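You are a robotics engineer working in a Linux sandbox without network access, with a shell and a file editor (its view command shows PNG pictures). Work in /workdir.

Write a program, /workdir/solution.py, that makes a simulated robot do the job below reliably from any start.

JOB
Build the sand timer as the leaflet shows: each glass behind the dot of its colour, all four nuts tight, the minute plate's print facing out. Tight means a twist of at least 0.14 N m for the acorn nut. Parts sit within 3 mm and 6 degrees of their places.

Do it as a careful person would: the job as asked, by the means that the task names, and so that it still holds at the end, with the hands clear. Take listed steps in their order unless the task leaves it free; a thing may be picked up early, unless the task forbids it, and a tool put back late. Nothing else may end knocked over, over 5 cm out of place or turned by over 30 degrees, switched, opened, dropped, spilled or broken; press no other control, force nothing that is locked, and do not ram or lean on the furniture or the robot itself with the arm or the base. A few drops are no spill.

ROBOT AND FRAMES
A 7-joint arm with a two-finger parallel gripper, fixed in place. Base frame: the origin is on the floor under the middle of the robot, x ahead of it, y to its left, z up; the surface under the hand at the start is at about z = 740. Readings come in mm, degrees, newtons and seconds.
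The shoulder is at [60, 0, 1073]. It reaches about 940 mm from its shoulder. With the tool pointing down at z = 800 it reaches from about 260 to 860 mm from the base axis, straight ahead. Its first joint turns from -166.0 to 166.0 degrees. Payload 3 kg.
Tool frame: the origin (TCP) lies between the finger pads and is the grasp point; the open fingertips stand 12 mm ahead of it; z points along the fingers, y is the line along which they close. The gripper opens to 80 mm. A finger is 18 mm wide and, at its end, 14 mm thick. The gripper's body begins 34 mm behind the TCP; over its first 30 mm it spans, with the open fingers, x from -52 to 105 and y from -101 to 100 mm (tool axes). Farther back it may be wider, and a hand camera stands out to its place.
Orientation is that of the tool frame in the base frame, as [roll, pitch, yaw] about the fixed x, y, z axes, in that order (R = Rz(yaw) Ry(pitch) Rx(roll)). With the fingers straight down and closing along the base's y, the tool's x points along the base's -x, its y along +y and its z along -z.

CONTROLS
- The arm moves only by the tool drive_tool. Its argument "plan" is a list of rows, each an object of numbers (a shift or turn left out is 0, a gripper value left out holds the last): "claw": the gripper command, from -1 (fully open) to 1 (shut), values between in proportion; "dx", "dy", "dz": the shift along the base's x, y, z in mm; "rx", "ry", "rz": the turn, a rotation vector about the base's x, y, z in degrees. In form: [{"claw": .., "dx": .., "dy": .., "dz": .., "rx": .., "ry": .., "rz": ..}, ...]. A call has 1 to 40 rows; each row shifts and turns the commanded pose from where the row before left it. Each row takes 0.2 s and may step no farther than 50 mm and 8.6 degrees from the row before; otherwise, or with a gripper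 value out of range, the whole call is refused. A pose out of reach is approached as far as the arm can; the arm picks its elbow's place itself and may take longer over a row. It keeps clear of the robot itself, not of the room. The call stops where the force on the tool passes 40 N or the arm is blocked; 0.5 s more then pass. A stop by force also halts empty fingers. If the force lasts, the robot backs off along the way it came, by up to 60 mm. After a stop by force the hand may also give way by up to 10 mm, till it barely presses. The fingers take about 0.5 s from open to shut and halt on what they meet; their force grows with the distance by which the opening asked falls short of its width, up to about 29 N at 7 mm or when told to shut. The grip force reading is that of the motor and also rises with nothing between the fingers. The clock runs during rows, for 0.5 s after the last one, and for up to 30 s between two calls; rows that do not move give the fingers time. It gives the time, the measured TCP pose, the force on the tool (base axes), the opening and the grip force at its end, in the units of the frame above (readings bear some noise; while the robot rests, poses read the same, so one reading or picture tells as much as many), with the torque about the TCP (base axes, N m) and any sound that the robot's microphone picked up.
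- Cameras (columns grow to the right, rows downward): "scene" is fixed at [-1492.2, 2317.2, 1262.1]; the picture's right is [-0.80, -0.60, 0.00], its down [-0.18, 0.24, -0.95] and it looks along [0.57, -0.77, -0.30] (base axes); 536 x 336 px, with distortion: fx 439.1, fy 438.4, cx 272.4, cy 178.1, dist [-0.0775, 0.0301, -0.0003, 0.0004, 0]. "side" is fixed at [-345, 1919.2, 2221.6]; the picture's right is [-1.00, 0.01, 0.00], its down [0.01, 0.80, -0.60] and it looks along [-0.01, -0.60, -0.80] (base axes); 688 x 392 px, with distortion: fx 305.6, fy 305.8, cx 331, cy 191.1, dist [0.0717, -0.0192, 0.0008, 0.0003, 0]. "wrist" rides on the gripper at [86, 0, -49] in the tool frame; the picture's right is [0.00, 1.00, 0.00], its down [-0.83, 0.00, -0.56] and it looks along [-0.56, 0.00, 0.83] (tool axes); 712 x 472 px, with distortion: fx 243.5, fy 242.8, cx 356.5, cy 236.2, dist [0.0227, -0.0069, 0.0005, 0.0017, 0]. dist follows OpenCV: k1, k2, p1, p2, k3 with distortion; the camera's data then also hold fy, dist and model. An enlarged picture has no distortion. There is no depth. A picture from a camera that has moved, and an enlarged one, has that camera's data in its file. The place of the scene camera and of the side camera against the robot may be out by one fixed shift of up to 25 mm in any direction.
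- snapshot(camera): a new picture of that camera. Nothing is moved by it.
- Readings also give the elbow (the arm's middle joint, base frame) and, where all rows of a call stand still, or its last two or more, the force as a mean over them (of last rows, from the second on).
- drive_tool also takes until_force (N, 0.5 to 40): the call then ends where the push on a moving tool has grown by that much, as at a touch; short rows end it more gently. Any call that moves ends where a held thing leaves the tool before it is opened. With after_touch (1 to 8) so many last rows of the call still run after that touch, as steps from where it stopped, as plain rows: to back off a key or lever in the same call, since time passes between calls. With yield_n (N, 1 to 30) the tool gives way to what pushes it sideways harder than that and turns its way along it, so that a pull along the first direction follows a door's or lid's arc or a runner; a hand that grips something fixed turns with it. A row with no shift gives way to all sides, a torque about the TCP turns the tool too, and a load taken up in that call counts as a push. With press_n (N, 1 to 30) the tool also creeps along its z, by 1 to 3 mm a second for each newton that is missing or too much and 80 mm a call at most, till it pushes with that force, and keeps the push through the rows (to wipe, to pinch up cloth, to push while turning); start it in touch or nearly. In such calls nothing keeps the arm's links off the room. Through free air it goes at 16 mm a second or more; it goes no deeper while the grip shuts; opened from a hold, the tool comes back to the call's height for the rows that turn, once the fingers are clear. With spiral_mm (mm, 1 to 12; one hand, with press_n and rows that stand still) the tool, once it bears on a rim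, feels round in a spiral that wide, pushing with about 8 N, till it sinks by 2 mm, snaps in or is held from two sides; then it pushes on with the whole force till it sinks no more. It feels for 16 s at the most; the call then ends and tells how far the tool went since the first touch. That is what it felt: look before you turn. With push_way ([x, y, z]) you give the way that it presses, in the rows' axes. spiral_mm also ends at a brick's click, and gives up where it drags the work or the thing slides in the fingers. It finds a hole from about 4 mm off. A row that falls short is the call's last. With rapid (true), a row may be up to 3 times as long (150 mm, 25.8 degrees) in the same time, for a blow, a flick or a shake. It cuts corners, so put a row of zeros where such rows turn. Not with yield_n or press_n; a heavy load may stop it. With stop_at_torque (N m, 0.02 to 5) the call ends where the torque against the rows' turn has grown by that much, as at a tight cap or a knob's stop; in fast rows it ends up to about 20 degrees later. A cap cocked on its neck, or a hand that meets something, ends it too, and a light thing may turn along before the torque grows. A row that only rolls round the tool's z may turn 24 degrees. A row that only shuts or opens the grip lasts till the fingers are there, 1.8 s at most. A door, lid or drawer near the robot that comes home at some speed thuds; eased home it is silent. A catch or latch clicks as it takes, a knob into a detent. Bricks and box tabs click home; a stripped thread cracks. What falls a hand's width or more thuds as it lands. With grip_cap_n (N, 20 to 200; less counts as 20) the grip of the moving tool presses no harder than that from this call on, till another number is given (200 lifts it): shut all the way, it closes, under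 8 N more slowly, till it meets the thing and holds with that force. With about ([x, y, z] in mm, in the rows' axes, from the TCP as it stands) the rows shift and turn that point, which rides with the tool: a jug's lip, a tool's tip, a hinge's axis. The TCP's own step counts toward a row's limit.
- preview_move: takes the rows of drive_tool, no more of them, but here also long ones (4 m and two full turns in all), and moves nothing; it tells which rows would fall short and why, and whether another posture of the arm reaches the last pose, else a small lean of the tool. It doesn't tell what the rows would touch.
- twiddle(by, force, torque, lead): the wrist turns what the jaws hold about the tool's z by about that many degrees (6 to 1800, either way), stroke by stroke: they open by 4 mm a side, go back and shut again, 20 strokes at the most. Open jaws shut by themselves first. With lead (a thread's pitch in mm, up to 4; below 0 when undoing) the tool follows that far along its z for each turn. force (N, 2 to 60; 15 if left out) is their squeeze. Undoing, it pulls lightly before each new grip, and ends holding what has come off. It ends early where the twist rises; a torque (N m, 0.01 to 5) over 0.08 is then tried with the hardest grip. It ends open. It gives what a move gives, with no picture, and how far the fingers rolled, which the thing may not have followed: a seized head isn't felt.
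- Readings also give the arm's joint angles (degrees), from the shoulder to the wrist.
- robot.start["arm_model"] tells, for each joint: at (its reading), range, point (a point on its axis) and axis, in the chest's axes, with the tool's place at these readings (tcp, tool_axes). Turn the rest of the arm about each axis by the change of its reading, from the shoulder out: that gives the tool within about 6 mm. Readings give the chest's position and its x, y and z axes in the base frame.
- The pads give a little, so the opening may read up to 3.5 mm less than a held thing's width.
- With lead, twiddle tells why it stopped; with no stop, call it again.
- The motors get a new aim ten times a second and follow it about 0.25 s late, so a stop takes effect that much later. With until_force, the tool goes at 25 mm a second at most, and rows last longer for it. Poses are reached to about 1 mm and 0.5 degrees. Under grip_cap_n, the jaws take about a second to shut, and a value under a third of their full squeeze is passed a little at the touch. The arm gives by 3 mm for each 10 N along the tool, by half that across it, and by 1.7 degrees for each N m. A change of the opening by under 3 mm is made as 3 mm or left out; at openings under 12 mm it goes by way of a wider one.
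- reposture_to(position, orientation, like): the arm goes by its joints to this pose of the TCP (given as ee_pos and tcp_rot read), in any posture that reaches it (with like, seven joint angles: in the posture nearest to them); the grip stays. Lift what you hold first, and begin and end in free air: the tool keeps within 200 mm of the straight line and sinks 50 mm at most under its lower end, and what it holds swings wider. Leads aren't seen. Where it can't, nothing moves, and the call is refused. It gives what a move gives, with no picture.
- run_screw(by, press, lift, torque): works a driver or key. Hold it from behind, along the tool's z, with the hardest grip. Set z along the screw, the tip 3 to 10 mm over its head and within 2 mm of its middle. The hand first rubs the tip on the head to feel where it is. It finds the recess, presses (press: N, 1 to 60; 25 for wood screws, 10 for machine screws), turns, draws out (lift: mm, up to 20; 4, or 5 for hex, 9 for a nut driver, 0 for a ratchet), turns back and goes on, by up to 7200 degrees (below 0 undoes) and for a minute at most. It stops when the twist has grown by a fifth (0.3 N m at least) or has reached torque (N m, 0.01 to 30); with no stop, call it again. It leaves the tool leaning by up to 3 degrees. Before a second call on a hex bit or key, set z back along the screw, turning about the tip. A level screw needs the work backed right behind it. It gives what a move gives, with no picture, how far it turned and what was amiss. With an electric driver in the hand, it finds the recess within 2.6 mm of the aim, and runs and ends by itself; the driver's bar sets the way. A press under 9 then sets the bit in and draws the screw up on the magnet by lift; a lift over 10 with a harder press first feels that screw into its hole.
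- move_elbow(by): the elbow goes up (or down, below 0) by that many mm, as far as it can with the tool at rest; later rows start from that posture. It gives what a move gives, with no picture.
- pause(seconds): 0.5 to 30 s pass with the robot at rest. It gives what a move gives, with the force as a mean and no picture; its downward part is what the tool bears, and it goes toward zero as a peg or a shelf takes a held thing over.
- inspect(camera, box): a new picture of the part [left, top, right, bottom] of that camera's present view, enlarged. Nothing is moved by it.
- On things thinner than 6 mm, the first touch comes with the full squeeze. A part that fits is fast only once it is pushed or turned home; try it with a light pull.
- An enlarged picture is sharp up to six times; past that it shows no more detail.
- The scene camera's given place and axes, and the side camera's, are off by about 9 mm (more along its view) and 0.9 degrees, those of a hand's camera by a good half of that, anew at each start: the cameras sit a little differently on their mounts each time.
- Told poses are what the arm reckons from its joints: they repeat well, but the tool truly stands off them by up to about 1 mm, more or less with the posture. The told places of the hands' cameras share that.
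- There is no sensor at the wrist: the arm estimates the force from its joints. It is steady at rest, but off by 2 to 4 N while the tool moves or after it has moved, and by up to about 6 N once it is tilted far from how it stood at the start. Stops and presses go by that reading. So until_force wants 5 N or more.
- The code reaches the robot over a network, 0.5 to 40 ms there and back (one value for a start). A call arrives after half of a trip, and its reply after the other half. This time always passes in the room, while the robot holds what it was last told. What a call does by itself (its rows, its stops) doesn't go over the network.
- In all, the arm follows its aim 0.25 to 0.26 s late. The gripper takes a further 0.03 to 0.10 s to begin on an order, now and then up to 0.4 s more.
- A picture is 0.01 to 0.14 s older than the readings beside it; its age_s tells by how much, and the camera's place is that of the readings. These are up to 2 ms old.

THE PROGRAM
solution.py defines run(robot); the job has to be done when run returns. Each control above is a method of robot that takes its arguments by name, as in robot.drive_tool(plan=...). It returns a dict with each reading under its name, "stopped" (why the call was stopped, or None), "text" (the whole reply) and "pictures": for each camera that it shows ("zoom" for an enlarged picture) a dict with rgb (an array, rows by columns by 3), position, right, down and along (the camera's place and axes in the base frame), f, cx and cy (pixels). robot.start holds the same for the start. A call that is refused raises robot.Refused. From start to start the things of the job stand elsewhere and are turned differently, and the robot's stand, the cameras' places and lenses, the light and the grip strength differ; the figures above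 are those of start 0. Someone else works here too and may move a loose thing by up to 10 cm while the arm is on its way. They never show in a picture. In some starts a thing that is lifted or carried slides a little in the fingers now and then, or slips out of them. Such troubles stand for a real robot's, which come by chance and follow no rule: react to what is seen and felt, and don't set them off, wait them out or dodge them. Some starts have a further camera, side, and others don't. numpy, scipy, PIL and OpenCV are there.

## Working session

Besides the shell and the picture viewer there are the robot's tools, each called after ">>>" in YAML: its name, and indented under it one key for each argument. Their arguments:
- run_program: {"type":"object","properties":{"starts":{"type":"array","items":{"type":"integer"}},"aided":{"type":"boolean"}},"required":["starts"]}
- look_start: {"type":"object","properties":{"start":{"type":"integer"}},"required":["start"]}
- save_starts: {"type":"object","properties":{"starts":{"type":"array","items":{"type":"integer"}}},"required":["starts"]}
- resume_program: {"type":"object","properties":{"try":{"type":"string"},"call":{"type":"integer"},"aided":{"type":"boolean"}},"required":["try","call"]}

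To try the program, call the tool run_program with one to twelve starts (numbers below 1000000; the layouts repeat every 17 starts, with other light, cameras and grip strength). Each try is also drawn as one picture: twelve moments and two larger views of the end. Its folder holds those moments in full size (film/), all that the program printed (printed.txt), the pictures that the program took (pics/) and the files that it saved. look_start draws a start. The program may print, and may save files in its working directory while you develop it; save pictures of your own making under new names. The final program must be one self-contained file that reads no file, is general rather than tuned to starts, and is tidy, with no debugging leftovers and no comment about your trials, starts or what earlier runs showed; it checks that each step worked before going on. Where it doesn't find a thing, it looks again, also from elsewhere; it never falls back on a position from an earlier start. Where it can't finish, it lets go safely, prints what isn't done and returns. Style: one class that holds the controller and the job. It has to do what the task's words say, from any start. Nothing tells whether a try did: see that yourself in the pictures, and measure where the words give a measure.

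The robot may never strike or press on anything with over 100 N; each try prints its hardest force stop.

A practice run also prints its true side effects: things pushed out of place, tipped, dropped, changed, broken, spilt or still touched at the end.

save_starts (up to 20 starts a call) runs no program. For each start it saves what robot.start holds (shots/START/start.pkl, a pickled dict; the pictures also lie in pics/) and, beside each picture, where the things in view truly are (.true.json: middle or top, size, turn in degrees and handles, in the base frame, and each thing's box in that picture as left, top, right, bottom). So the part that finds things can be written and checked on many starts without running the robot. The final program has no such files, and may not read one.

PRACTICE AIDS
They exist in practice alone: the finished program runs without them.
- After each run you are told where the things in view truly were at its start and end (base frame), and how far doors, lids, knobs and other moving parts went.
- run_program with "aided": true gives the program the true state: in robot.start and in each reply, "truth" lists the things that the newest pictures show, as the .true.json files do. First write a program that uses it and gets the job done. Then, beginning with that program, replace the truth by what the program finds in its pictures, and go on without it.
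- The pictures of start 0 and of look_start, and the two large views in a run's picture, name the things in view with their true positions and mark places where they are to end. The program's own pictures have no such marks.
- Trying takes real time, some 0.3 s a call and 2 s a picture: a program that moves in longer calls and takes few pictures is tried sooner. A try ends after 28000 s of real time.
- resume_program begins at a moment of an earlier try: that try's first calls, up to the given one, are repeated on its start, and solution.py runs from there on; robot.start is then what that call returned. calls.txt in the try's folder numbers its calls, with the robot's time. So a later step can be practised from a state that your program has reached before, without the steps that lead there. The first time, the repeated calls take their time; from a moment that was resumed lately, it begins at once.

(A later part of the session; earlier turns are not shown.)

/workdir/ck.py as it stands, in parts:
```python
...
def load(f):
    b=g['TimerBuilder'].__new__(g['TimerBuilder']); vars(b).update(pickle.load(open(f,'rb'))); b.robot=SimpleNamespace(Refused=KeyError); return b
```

```bash
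cd /workdir && for s in $(seq 245 256); do echo "== $s"; cat runs/042_start$s/printed.txt; done; grep -n -i -E "force|stopp" runs/042_start249/calls.txt | grep -v -E "until_force|twiddle" | cut -c1-200 | head -20
```

```text
== 245
The sand timer is built.
== 246
The sand timer is built.
== 247
Trouble: the glass has slipped out of the fingers
Trouble: the nut has slipped out of the fingers
Trouble: the nut has slipped out of the fingers
The sand timer is built.
== 248
The sand timer is built.
== 249
Trouble: the cap has slipped out of the fingers
Trouble: the cap has slipped out of the fingers
Trouble: the spindle has slipped out of the fingers
Trouble: the plate has slipped out of the fingers
The sand timer is built.
== 250
Trouble: the seat is not where it was
The sand timer is built.
== 251
Trouble: the glass has slipped out of the fingers
The sand timer is built.
== 252
The sand timer is built.
== 253
The sand timer is built.
== 254
Trouble: the seat is not where it was
Trouble: there is no way to fit a seat
Trouble: there is no way to fit a seat
Trouble: there is no way to fit a seat
Trouble: there is no way to fit a seat
Trouble: there is no way to fit a seat
Trouble: there is no way to fit a seat
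Not done: seat, glass, glass, glass, cap, cap, cap, spindle, spindle, spindle, spindle, top, nut, nut, nut, nut, plate.
== 255
Trouble: the seat has slipped out of the fingers
Trouble: the seat can no longer go in this way
Trouble: the seat can no longer go in this way
Trouble: the seat has slipped out of the fingers
Trouble: the nut has slipped out of the fingers
Trouble: the nut has slipped out of the fingers
The sand timer is built.
== 256
Trouble: the spindle has slipped out of the fingers
The sand timer is built.
```

```bash
cd /workdir && python3 - <<'E'
import cv2,glob,numpy as np,json
fs=sorted(glob.glob('runs/042_start254/pics/*_zoom.png'))[-24:]
T=[]
for f in fs:
    im=cv2.resize(cv2.imread(f),(400,266)); cv2.putText(im,f[-12:-9],(4,16),0,.6,(0,0,255),2); T.append(im)
rows=[]
for i in range(0,24,8):
    a=T[i:i+8]
    rows+= [np.hstack([a[0],a[1],a[4],a[5]]),np.hstack([a[2],a[3],a[6],a[7]])]
cv2.imwrite('v/m254.png',np.vstack(rows))
E
```

```text
(no output)
```

View /workdir/v/m254.png

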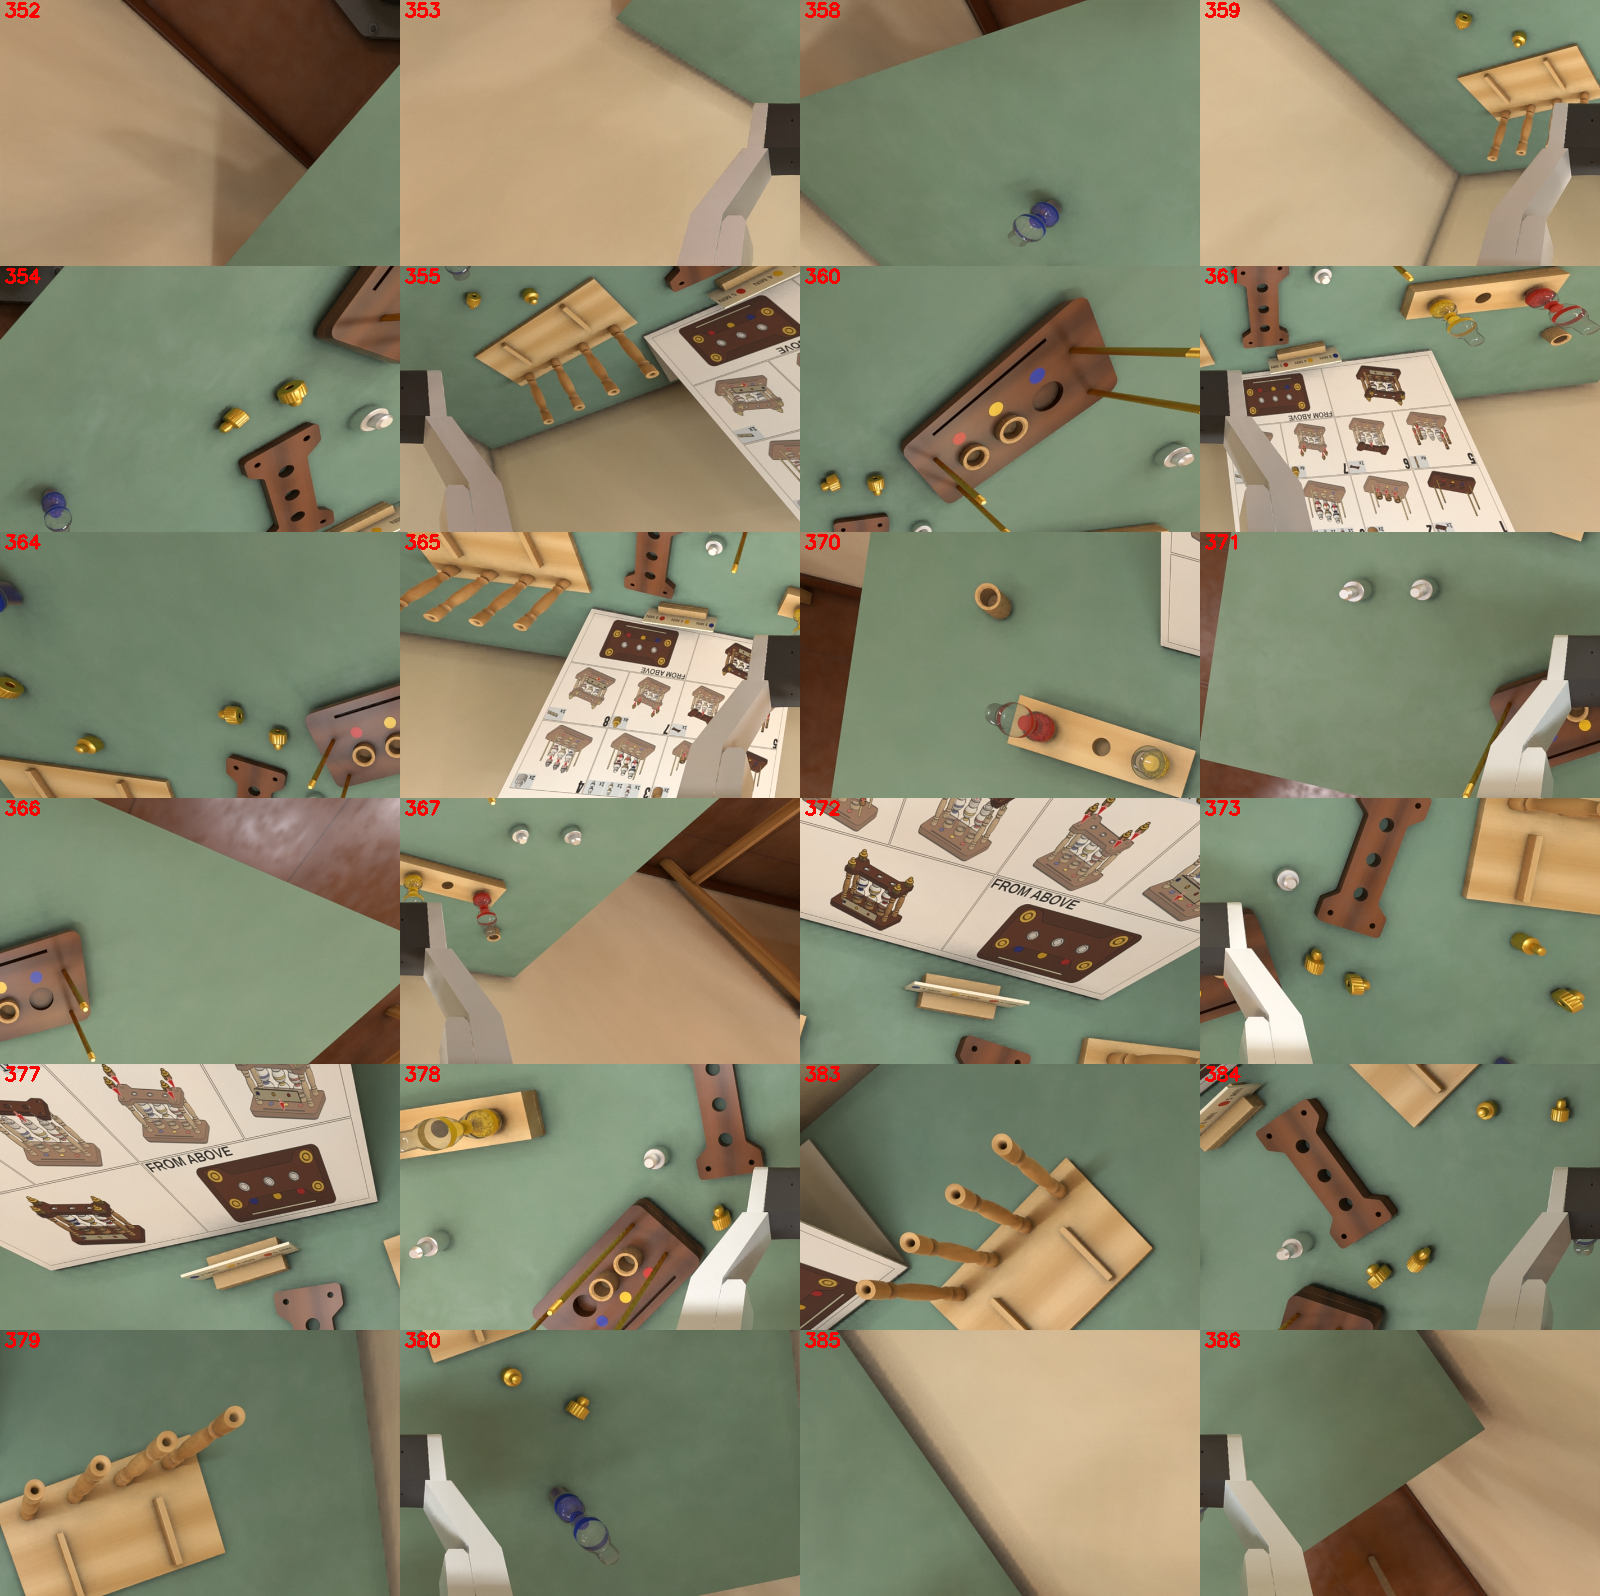

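```bash
cd /workdir && python3 - <<'E'
import json,numpy as np
d=json.load(open('runs/042_start254/pics/370_zoom.json')); print(d)
import cv2
im=cv2.imread('runs/042_start254/pics/370_zoom.png'); print(im.shape)
h,w=im.shape[:2]
u,v=(990-800)/400*w,(597-532)/266*h
r=np.array(d['right'])*(u-d['cx'])/d['f']+np.array(d['down'])*(v-d['cy'])/d['f']+np.array(d['along'])
p=np.array(d['position'])
for z in (765,775):
    q=p+r*(z-p[2])/r[2]; print(q, np.hypot(*q[:2]), np.linalg.norm(q-[60,0,1073]))
E
wc -l solution.py; grep -n "    def " solution.py | sed -n 1,200p | cut -c1-120
```

```text
{'position': [688.5, 171.0, 1085.2], 'right': [0.2387, -0.9711, -0.0037], 'down': [-0.9684, -0.2383, 0.0733], 'along': [-0.072, -0.014, -0.9973], 'f': 478.3, 'cx': 704.8, 'cy': 467.1, 'age_s': 0.078}
(475, 712, 3)
[827.71651594 447.50248663 765.        ] 940.9426689742136 940.4845157596162
[823.36871719 438.86718099 775.        ] 933.0275703292958 929.5914161241694
2280 solution.py
104:    def edges(eye):
202:    def edges(eye):
583:    def unpack(x):
586:    def errors(x):
1198:    def groups(alongs, skews, tilts):
1491:    def __init__(self, robot):
1507:    def read(self, reading):
1512:    def command(self, control, goal, **arguments):
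1523:    def drive(self, rows, goal, **options):
1529:    def move(self, *goals, step=45, gap=None):
1537:    def feel(self, goal, step=1.5, force=6):
1541:    def grip(self, gap):
1544:    def fly(self, goal, splits=2):
1559:    def enter(self, way, gap=None):
1566:    def carry(self, way, goal):
1582:    def leave(self):
1591:    def view(self, boxes):
1599:    def look(self, points, margin):
1607:    def hide_held(self, view):
1612:    def tour(self, stations, look):
1623:    def panorama(self, near, far):
1629:    def face_table(self):
1638:    def calibrate_on_base(self, views):
1655:    def survey(self):
1670:    def take_stock(self, views, again=False):
1697:    def faces(self, parts):
1704:    def unplaced(self):
1707:    def missing(self):
1710:    def gather_strays(self, views):
1729:    def fit_base(self, views, guess, reach):
1737:    def find_base_again(self, views):
1747:    def sight_base(self, reach):
1757:    def sight_rod(self, step):
1765:    def sight(self, part, reach):
1775:    def sight_held(self):
1781:    def sight_edge(self):
1786:    def sight_fitted(self, step):
1792:    def sight_plate(self):
1805:    def scene(self, without=(), timer=True):
1818:    def due(self):
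1823:    def steps_for(self, part):
1826:    def goals(self, part, hold):
1840:    def push_way(self, end, out):
1850:    def plate_rests(self, plate, pose, scene):
1856:    def plan_fitting(self, part, without=()):
1860:    def plan_moving(self, part, without=(), slant=0):
1874:    def wanted(self):
1877:    def plan_next(self, without=()):
1891:    def plan_clearing(self):
1904:    def plan_fishing(self):
1909:    def plan_dragging(self):
1919:    def plan_pushing(self, seen):
1924:    def plan_shifting(self, planner):
1942:    def carrying_way(self, other):
1950:    def take(self, way):
1991:    def release(self):
1997:    def drag(self, way):
2006:    def set_down(self):
2027:    def install(self, way):
2059:    def placing(self, goal):
2066:    def hover(self, target, height, lead):
2073:    def lower(self, step, target):
2088:    def sink(self, target):
2095:    def lower_plate(self, step, target):
2113:    def screw(self, step):
2129:    def nut_grip(self, step, rise):
2133:    def confirm(self, step):
2144:    def finish(self, step):
2158:    def push_plate(self, step):
2180:    def visit_top(self, way):
2187:    def make_room(self, planner):
2196:    def shift_timer(self, goal):
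2216:    def advance(self):
2238:    def start_step(self):
2247:    def withdraw(self):
2254:    def attempt(self, action):
2264:    def run(self):
```

```bash
cd /workdir && sed -n 1800,2058p solution.py; sed -n 2214,2280p solution.py
```

```text
        self.sight_base(12)
        return locate_in_slot(self.look(apply(self.base, corners((-125, 125), (SLOT_Y,), (DECK, 60))), 5), self.base)

    # -------- planning

    def scene(self, without=(), timer=True):
        """What the hand has to keep clear of; a plan for a part that is yet to be taken keeps some room to spare."""
        clouds = [self.fixtures, *self.pegs, *self.bumps]
        clouds += [apply(part.pose, CLOUDS[part.kind]) for part in self.loose if all(part is not other for other in without)]
        if self.leaflet is not None:
            clouds.append(apply(self.leaflet, LEAFLET_CLOUD))
        if timer:
            clouds.append(apply(self.base, BASE_CLOUD))
            clouds += [apply(self.base @ step.pose, CLOUDS[step.kind]) for step in self.steps[:-1] if step.placed]
        points = np.vstack(clouds)
        return SimpleNamespace(points=points, tree=KDTree(points), walls=self.walls, table=self.table, area=self.area,
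                               spare=0.0 if self.held or self.steps[-1].placed else 1.5)

    def due(self):
        """The steps that the leaflet allows next."""
        left = [step for step in self.steps if not step.done]
        return [step for step in left if step.kind == left[0].kind]

    def steps_for(self, part):
        return [step for step in self.due() if (step.kind, step.colour) == (part.kind, part.colour)]

    def goals(self, part, hold):
        """The poses on the base to which a part may be brought next, given how it is held."""
        steps = self.steps_for(part)
        if part.kind == "plate":
            end = held_end(hold)
            poses = [plate_in_slot(end, out) for out in (36, 44, 50) if steps and hold[2, 2] < -0.5 and self.push_way(end, out)]
            return [self.base @ pose @ turn(y=-0.7 * end) for pose in poses]
        if hold[2, 2] > -0.85:
            return []
        if part.kind == "nut":
            squared = (np.abs(apply(hold, [[0, 0, 0], [0, 0, 28]]) - [[0, 0, 14], [0, 0, -14]]) < [2, 2, 3.5]).all()
            return [self.base @ shift(z=NUT_START) @ step.pose @ turn(z=a) for step in steps for a in YAWS if squared]
        return [self.base @ step.pose @ turn(z=a) for step in steps for a in ((0, 180) if part.kind == "top" else YAWS)]

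    def push_way(self, end, out):
        """The way to where a finger can push the plate all the way home from so far out."""
        scene = self.scene(self.wanted())
        stages = [self.base @ push_poses(end, x) for x in np.linspace(SLOT_END - 3, SLOT_END + out + 8, 2 + out // 12)]
        merits = comfort(self.arm, scene, np.concatenate(stages), 80).reshape(len(stages), -1).min(0)
        way = route(self.arm, scene, stages[-1][merits > merits.max() - 4], 80, FINGER[0])
        if way:
            way.end = end
        return way

    def plate_rests(self, plate, pose, scene):
        """Poses on the timer's top for the plate, which lies in some pose, from which it can go on to its slot."""
        grips = [grip for grip, in grasps(SimpleNamespace(kind="plate", pose=np.eye(4)))[:6]
                 if route_to(self.arm, scene, "plate", inverse(grip), self.goals(plate, inverse(grip)))]
        return rests_on_top(self.arm, scene, self.base, np.sign(pose[2, 1]), grips) if grips else []

    def plan_fitting(self, part, without=()):
        return transfer(self.arm, self.scene([part, *without]), part, grasps(part), opening(part.kind),
                        lambda hold: self.goals(part, hold))

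    def plan_moving(self, part, without=(), slant=0):
        """A way to take a part so that it can be left upright on a free spot, or at least where it is easier to take anew."""
        scene, gap = self.scene([part, *without]), opening(part.kind)
        if part.kind == "plate":
            pinches = edge_pinches(part)
            rests = self.plate_rests(part, part.pose, scene) if pinches else []
            return transfer(self.arm, scene, part, pinches, HEIGHTS["plate"] + 16, lambda hold: rests)
        options = [(grasps(part), gap, poses) for poses in standing_rests(self.arm, scene, part.kind)]
        if not is_upright(part):
            for groups, gap in [(grasps(part), gap)] + snatches(part):
                options += [(groups, gap, poses) for poses in lying_rests(self.arm, scene, part.kind)]
        plans = (transfer(self.arm, scene, part, groups, gap, lambda hold: poses, slant) for groups, gap, poses in options)
        return next(filter(None, plans), None)

    def wanted(self):
        return sorted(filter(self.steps_for, self.loose), key=lambda part: np.linalg.norm(part.pose[:2, 3]))

    def plan_next(self, without=()):
        """A way to take a part that is due: for its place on the base, or else for a spot from where it can go there."""
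        plans = [self.plan_fitting(part, without) for part in self.wanted() if is_upright(part) or part.kind == "plate"]
        if any(plans):
            return max(filter(None, plans), key=lambda plan: plan.merit)
        for part in self.wanted():
            trials = [SimpleNamespace(**{**vars(part), "pose": shift(*spot)})
                      for spot in free_spots(self.arm, self.scene([part, *without]), 45)[:1]]
            if part.kind == "plate" or trials and self.plan_fitting(trials[0], [part, *without]):
                plan = self.plan_moving(part, without)
                if plan:
                    return plan
        return None

    def plan_clearing(self):
        """A way to take a loose part that blocks the next step."""
        places = [self.base[:3, 3]] + [part.pose[:3, 3] for part in self.wanted()]
        others = [part for part in self.loose if part.kind != "plate" and not self.steps_for(part)]
        others.sort(key=lambda part: np.linalg.norm(places - part.pose[:3, 3], axis=1).min())
        if others and self.plan_next(others):
            needed = list(others)
            for part in reversed(others):
                fewer = [other for other in needed if other is not part]
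                needed = fewer if self.plan_next(fewer) else needed
            return next(filter(None, map(self.plan_moving, needed)), None)
        return None

    def plan_fishing(self):
        """A way to reach in at a slant for a part that has fallen onto the base."""
        fallen = [part for part in self.wanted() if part.kind in PROFILES and is_over(part, apply(self.base, DECK_CLOUD))]
        return next(filter(None, (self.plan_moving(part, slant=55) for part in fallen)), None)

    def plan_dragging(self):
        """A way to drag the plate clear, if it has fallen and more is amiss than a place to lay it on the timer."""
        for plate in self.wanted():
            if plate.kind == "plate" and not is_level(plate.pose):
                scene = self.scene([plate])
                pinching = route(self.arm, scene, edge_pinches(plate), HEIGHTS["plate"] + 16, FINGER[0])
                if not pinching or self.plate_rests(plate, plate.pose, scene):
                    return dragging(self.arm, scene, plate)
        return None

    def plan_pushing(self, seen):
        """A way to push the plate, as it is seen to sit in the slot, from the end that stands out or else from either."""
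        ways = [self.push_way(end, seen.out) for end in ([seen.end] if seen.end else [-1, 1])]
        return max(filter(None, ways), key=lambda way: way.merit, default=None)

    def plan_shifting(self, planner):
        """The least shift of the timer over the table after which a planner finds a roomy way."""
        start, scene, best = self.base, self.scene(timer=False), (-np.inf, None)
        body = [corners((-105, 105), (-70, 46), (0, 160))]
        least = min(10, room(scene, start[None], body)[0] - 1)
        for distance in (30, 48, 70, 100, 140):
            if best[0] > -16 - 0.1 * distance:
                break
            for a in range(0, 360, 30):
                goal = shift(*apply(turn(z=a), [distance, 0, 0])) @ start
                if room(scene, np.array(between(start, goal, 12)), body).min() > least:
                    self.base = goal
                    plan = self.carrying_way(start) and planner()
                    self.base = start
                    if plan and plan.merit - 0.1 * distance > best[0]:
                        best = plan.merit - 0.1 * distance, goal
        return best[1]

    def carrying_way(self, other):
        """The way to a grip on the top's waist that the arm can keep while the timer shifts to another pose."""
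        grips = np.array([pose for group in grasps(SimpleNamespace(kind="top", pose=shift(z=TOP_SEAT)))[:3] for pose in group])
        grips = grips[postures(self.arm, other @ grips)[1]]
        return route(self.arm, self.scene(), self.base @ grips, opening("top"), FINGER[0])

    # -------- handling

    def take(self, way):
        """Picks a loose part up, looking at it twice on the way down."""
        part = way.part
        grasp = inverse(part.pose) @ way.pose
        if part.kind == "top":
            # Once held, the top hides the base.
            self.visit_top(self.carrying_way(self.base))
        self.enter(way, way.gap)
        if way.slant:
            self.move(backed(way.pose, way.slant, 22))
        if not self.sight(part, 12):
            return
        aside = sidestep(part.kind, part.pose, inverse(grasp))
        if aside.any():
            self.move(shift(*aside) @ self.aim, shift(*aside) @ part.pose @ grasp)
        else:
            self.move(backed(part.pose @ grasp, way.slant, 22))
            if not self.sight(part, 4):
                return
            self.move(backed(part.pose @ grasp, way.slant, 14), step=10)
        grip = part.pose @ grasp
        if self.feel(grip, 3, 7) and np.linalg.norm(difference(self.tool, grip)[:3]) > 2.7:
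            trouble, self.surveyed = f"the hand met something at the {part.kind}", False
            if self.troubles[trouble]:
                self.bumps.append(apply(self.tool, corners((0,), (-way.gap / 2 - 10, way.gap / 2 + 10), (12,))))
            self.move(backed(self.aim, way.slant, 0), step=12)
            raise RuntimeError(trouble)
        if by_edges(part.kind, inverse(grasp)):
            self.feel(shift(z=-4) @ grip, 1)
        self.grip(0)
        width = width_of(part.kind, inverse(grasp))
        if not 0.5 * width < self.gap < (width + 1.5 if is_upright(part) else way.gap - 8):
            self.grip(way.gap)
            self.move(backed(shift(*aside) @ self.aim, way.slant, 0), step=12)
            self.surveyed = False
            raise RuntimeError(f"the fingers missed the {part.kind}")
        way.pose = self.aim
        part.hold, part.way, self.held = hold_of(part, self.tool), way, part
        self.loose = [other for other in self.loose if other is not part]
        self.move(backed(self.aim, way.slant, 45 if part.kind == "spindle" else 20), step=12)

    def release(self):
        part, self.held = self.held, None
        self.grip(max(WIDTHS[part.kind] + 10, self.gap + 8))
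        aside = shift(*sidestep(part.kind, self.tool @ part.hold, part.hold)) @ self.aim
        self.move(aside, shift(z=30) @ aside, step=15)

    def drag(self, way):
        """Reaches in over the fallen plate, presses the shut fingertips on it and draws it out."""
        self.enter(way, 0)
        self.move(shift(z=8) @ way.pose, step=20)
        self.surveyed = False
        if not self.feel(shift(z=8) @ way.press, 4, 8) and self.feel(shift(z=-8) @ way.press, 2):
            self.move(shift(z=-1.5) @ self.aim)
        self.move(shift(*(way.pose - self.aim)[:2, 3]) @ self.aim, step=6)

    def set_down(self):
        """Leaves the held part where it is easy to take anew, upright if the hold allows, or else where it was taken from."""
        part, scene = self.held, self.scene()
        self.sight_held()
        if part.kind == "plate":
            rests = [self.plate_rests(part, self.tool @ part.hold, scene)] if by_edges(part.kind, part.hold) else []
        else:
            rests = standing_rests(self.arm, scene, part.kind) + lying_rests(self.arm, scene, part.kind)
        ways = (route_to(self.arm, scene, part.kind, part.hold, poses) for poses in rests)
        way = next(filter(None, ways), part.way)
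        self.carry(way, shift(z=25) @ way.pose)
        if not self.feel(shift(z=5) @ way.pose, 4):
            self.feel(shift(z=-4) @ way.pose)
        if self.tool[2, 3] > way.pose[2, 3] + 9 and way is not part.way:
            self.fixtures = np.vstack([self.fixtures, apply(self.tool @ part.hold, CLOUDS[part.kind])])
            raise RuntimeError(f"the {part.kind} met something over its spot")
        part.pose = come_to_rest(part.kind, self.tool @ part.hold)
        self.release()
        self.loose.append(part)
        self.surveyed &= way is not part.way

    def install(self, way):
        """Brings the held part into its place, and lets go only once it has gone in."""
        part = self.held
        goal = inverse(self.base) @ way.pose @ part.hold
        step = min(self.steps_for(part), key=lambda step: np.linalg.norm(step.pose[:3, 3] - goal[:3, 3]))
        self.carry(way, way.lifted)
        if part.kind != "top":
            self.sight_base(12)
        self.sight_held()
        for x, y in TRIAL_OFFSETS:
            self.move(shift(z=step.entry + 10) @ self.placing(goal))
            if part.kind == "nut":
                self.sight_rod(step)
            elif part.kind != "top":
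                self.sight_base(3)
            self.sight_held()
            target = self.placing(goal @ shift(x, y))
            if (self.lower_plate if part.kind == "plate" else self.lower)(step, target):
                break
            self.move(shift(z=target[2, 3] + step.entry + 10 - self.aim[2, 3]) @ self.aim, step=10)
        else:
            self.surveyed = False
            raise RuntimeError(f"the {part.kind} does not go in")
        step.placed, step.way = True, way
        if part.kind == "nut":
            self.held = None
            self.screw(step)
        else:
            self.release()
        if part.kind != "plate":
            self.confirm(step)

    # -------- the job

    def advance(self):
        """Does the one thing that brings the job on from its present state."""
        if not self.held:
            self.leave()
        unfinished = [step for step in self.steps if step.placed and not step.done]
        if self.held:
            goals = self.goals(self.held, self.held.hold) if self.surveyed else []
            way = route_to(self.arm, self.scene(), self.held.kind, self.held.hold, goals)
            if way:
                self.install(way)
            else:
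                self.set_down()
        elif not self.surveyed:
            self.survey()
        elif unfinished:
            self.finish(unfinished[0])
        elif not self.wanted():
            self.surveyed = False
            raise RuntimeError(f"no {self.due()[0].kind} was found")
        else:
            self.start_step()

    def start_step(self):
        """Takes a part that is due, or else makes room for that."""
        if way := self.plan_next() or self.plan_fishing() or self.plan_clearing():
            self.take(way)
        elif way := self.plan_dragging():
            self.drag(way)
        else:
            self.make_room(lambda: self.plan_next() or self.plan_dragging())

    def withdraw(self):
        """Sets down whatever is still held, and takes the hand clear."""
        self.leave()
        if self.held:
            self.set_down()
            self.leave()

    def attempt(self, action):
        """Does something, and tells whether it went without trouble."""
        try:
            action()
        except (RuntimeError, self.robot.Refused) as trouble:
            print(f"Trouble: {trouble}")
            self.troubles[str(trouble).split(":")[0]] += 1
            return False
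        return True

    def run(self):
        moves = 0
        while self.due() and moves < 48 and max(self.troubles.values(), default=0) < 6:
            done = sum(step.done for step in self.steps)
            self.attempt(self.advance)
            moves += 1
            if sum(step.done for step in self.steps) > done:
                moves, self.troubles, self.bumps = 0, Counter(), []
        for _ in range(3):
            if self.attempt(self.withdraw):
                break
        left = [step.kind for step in self.steps if not step.done]
        print(f"Not done: {', '.join(left)}." if left else "The sand timer is built.")


def run(robot):
    TimerBuilder(robot).run()
```

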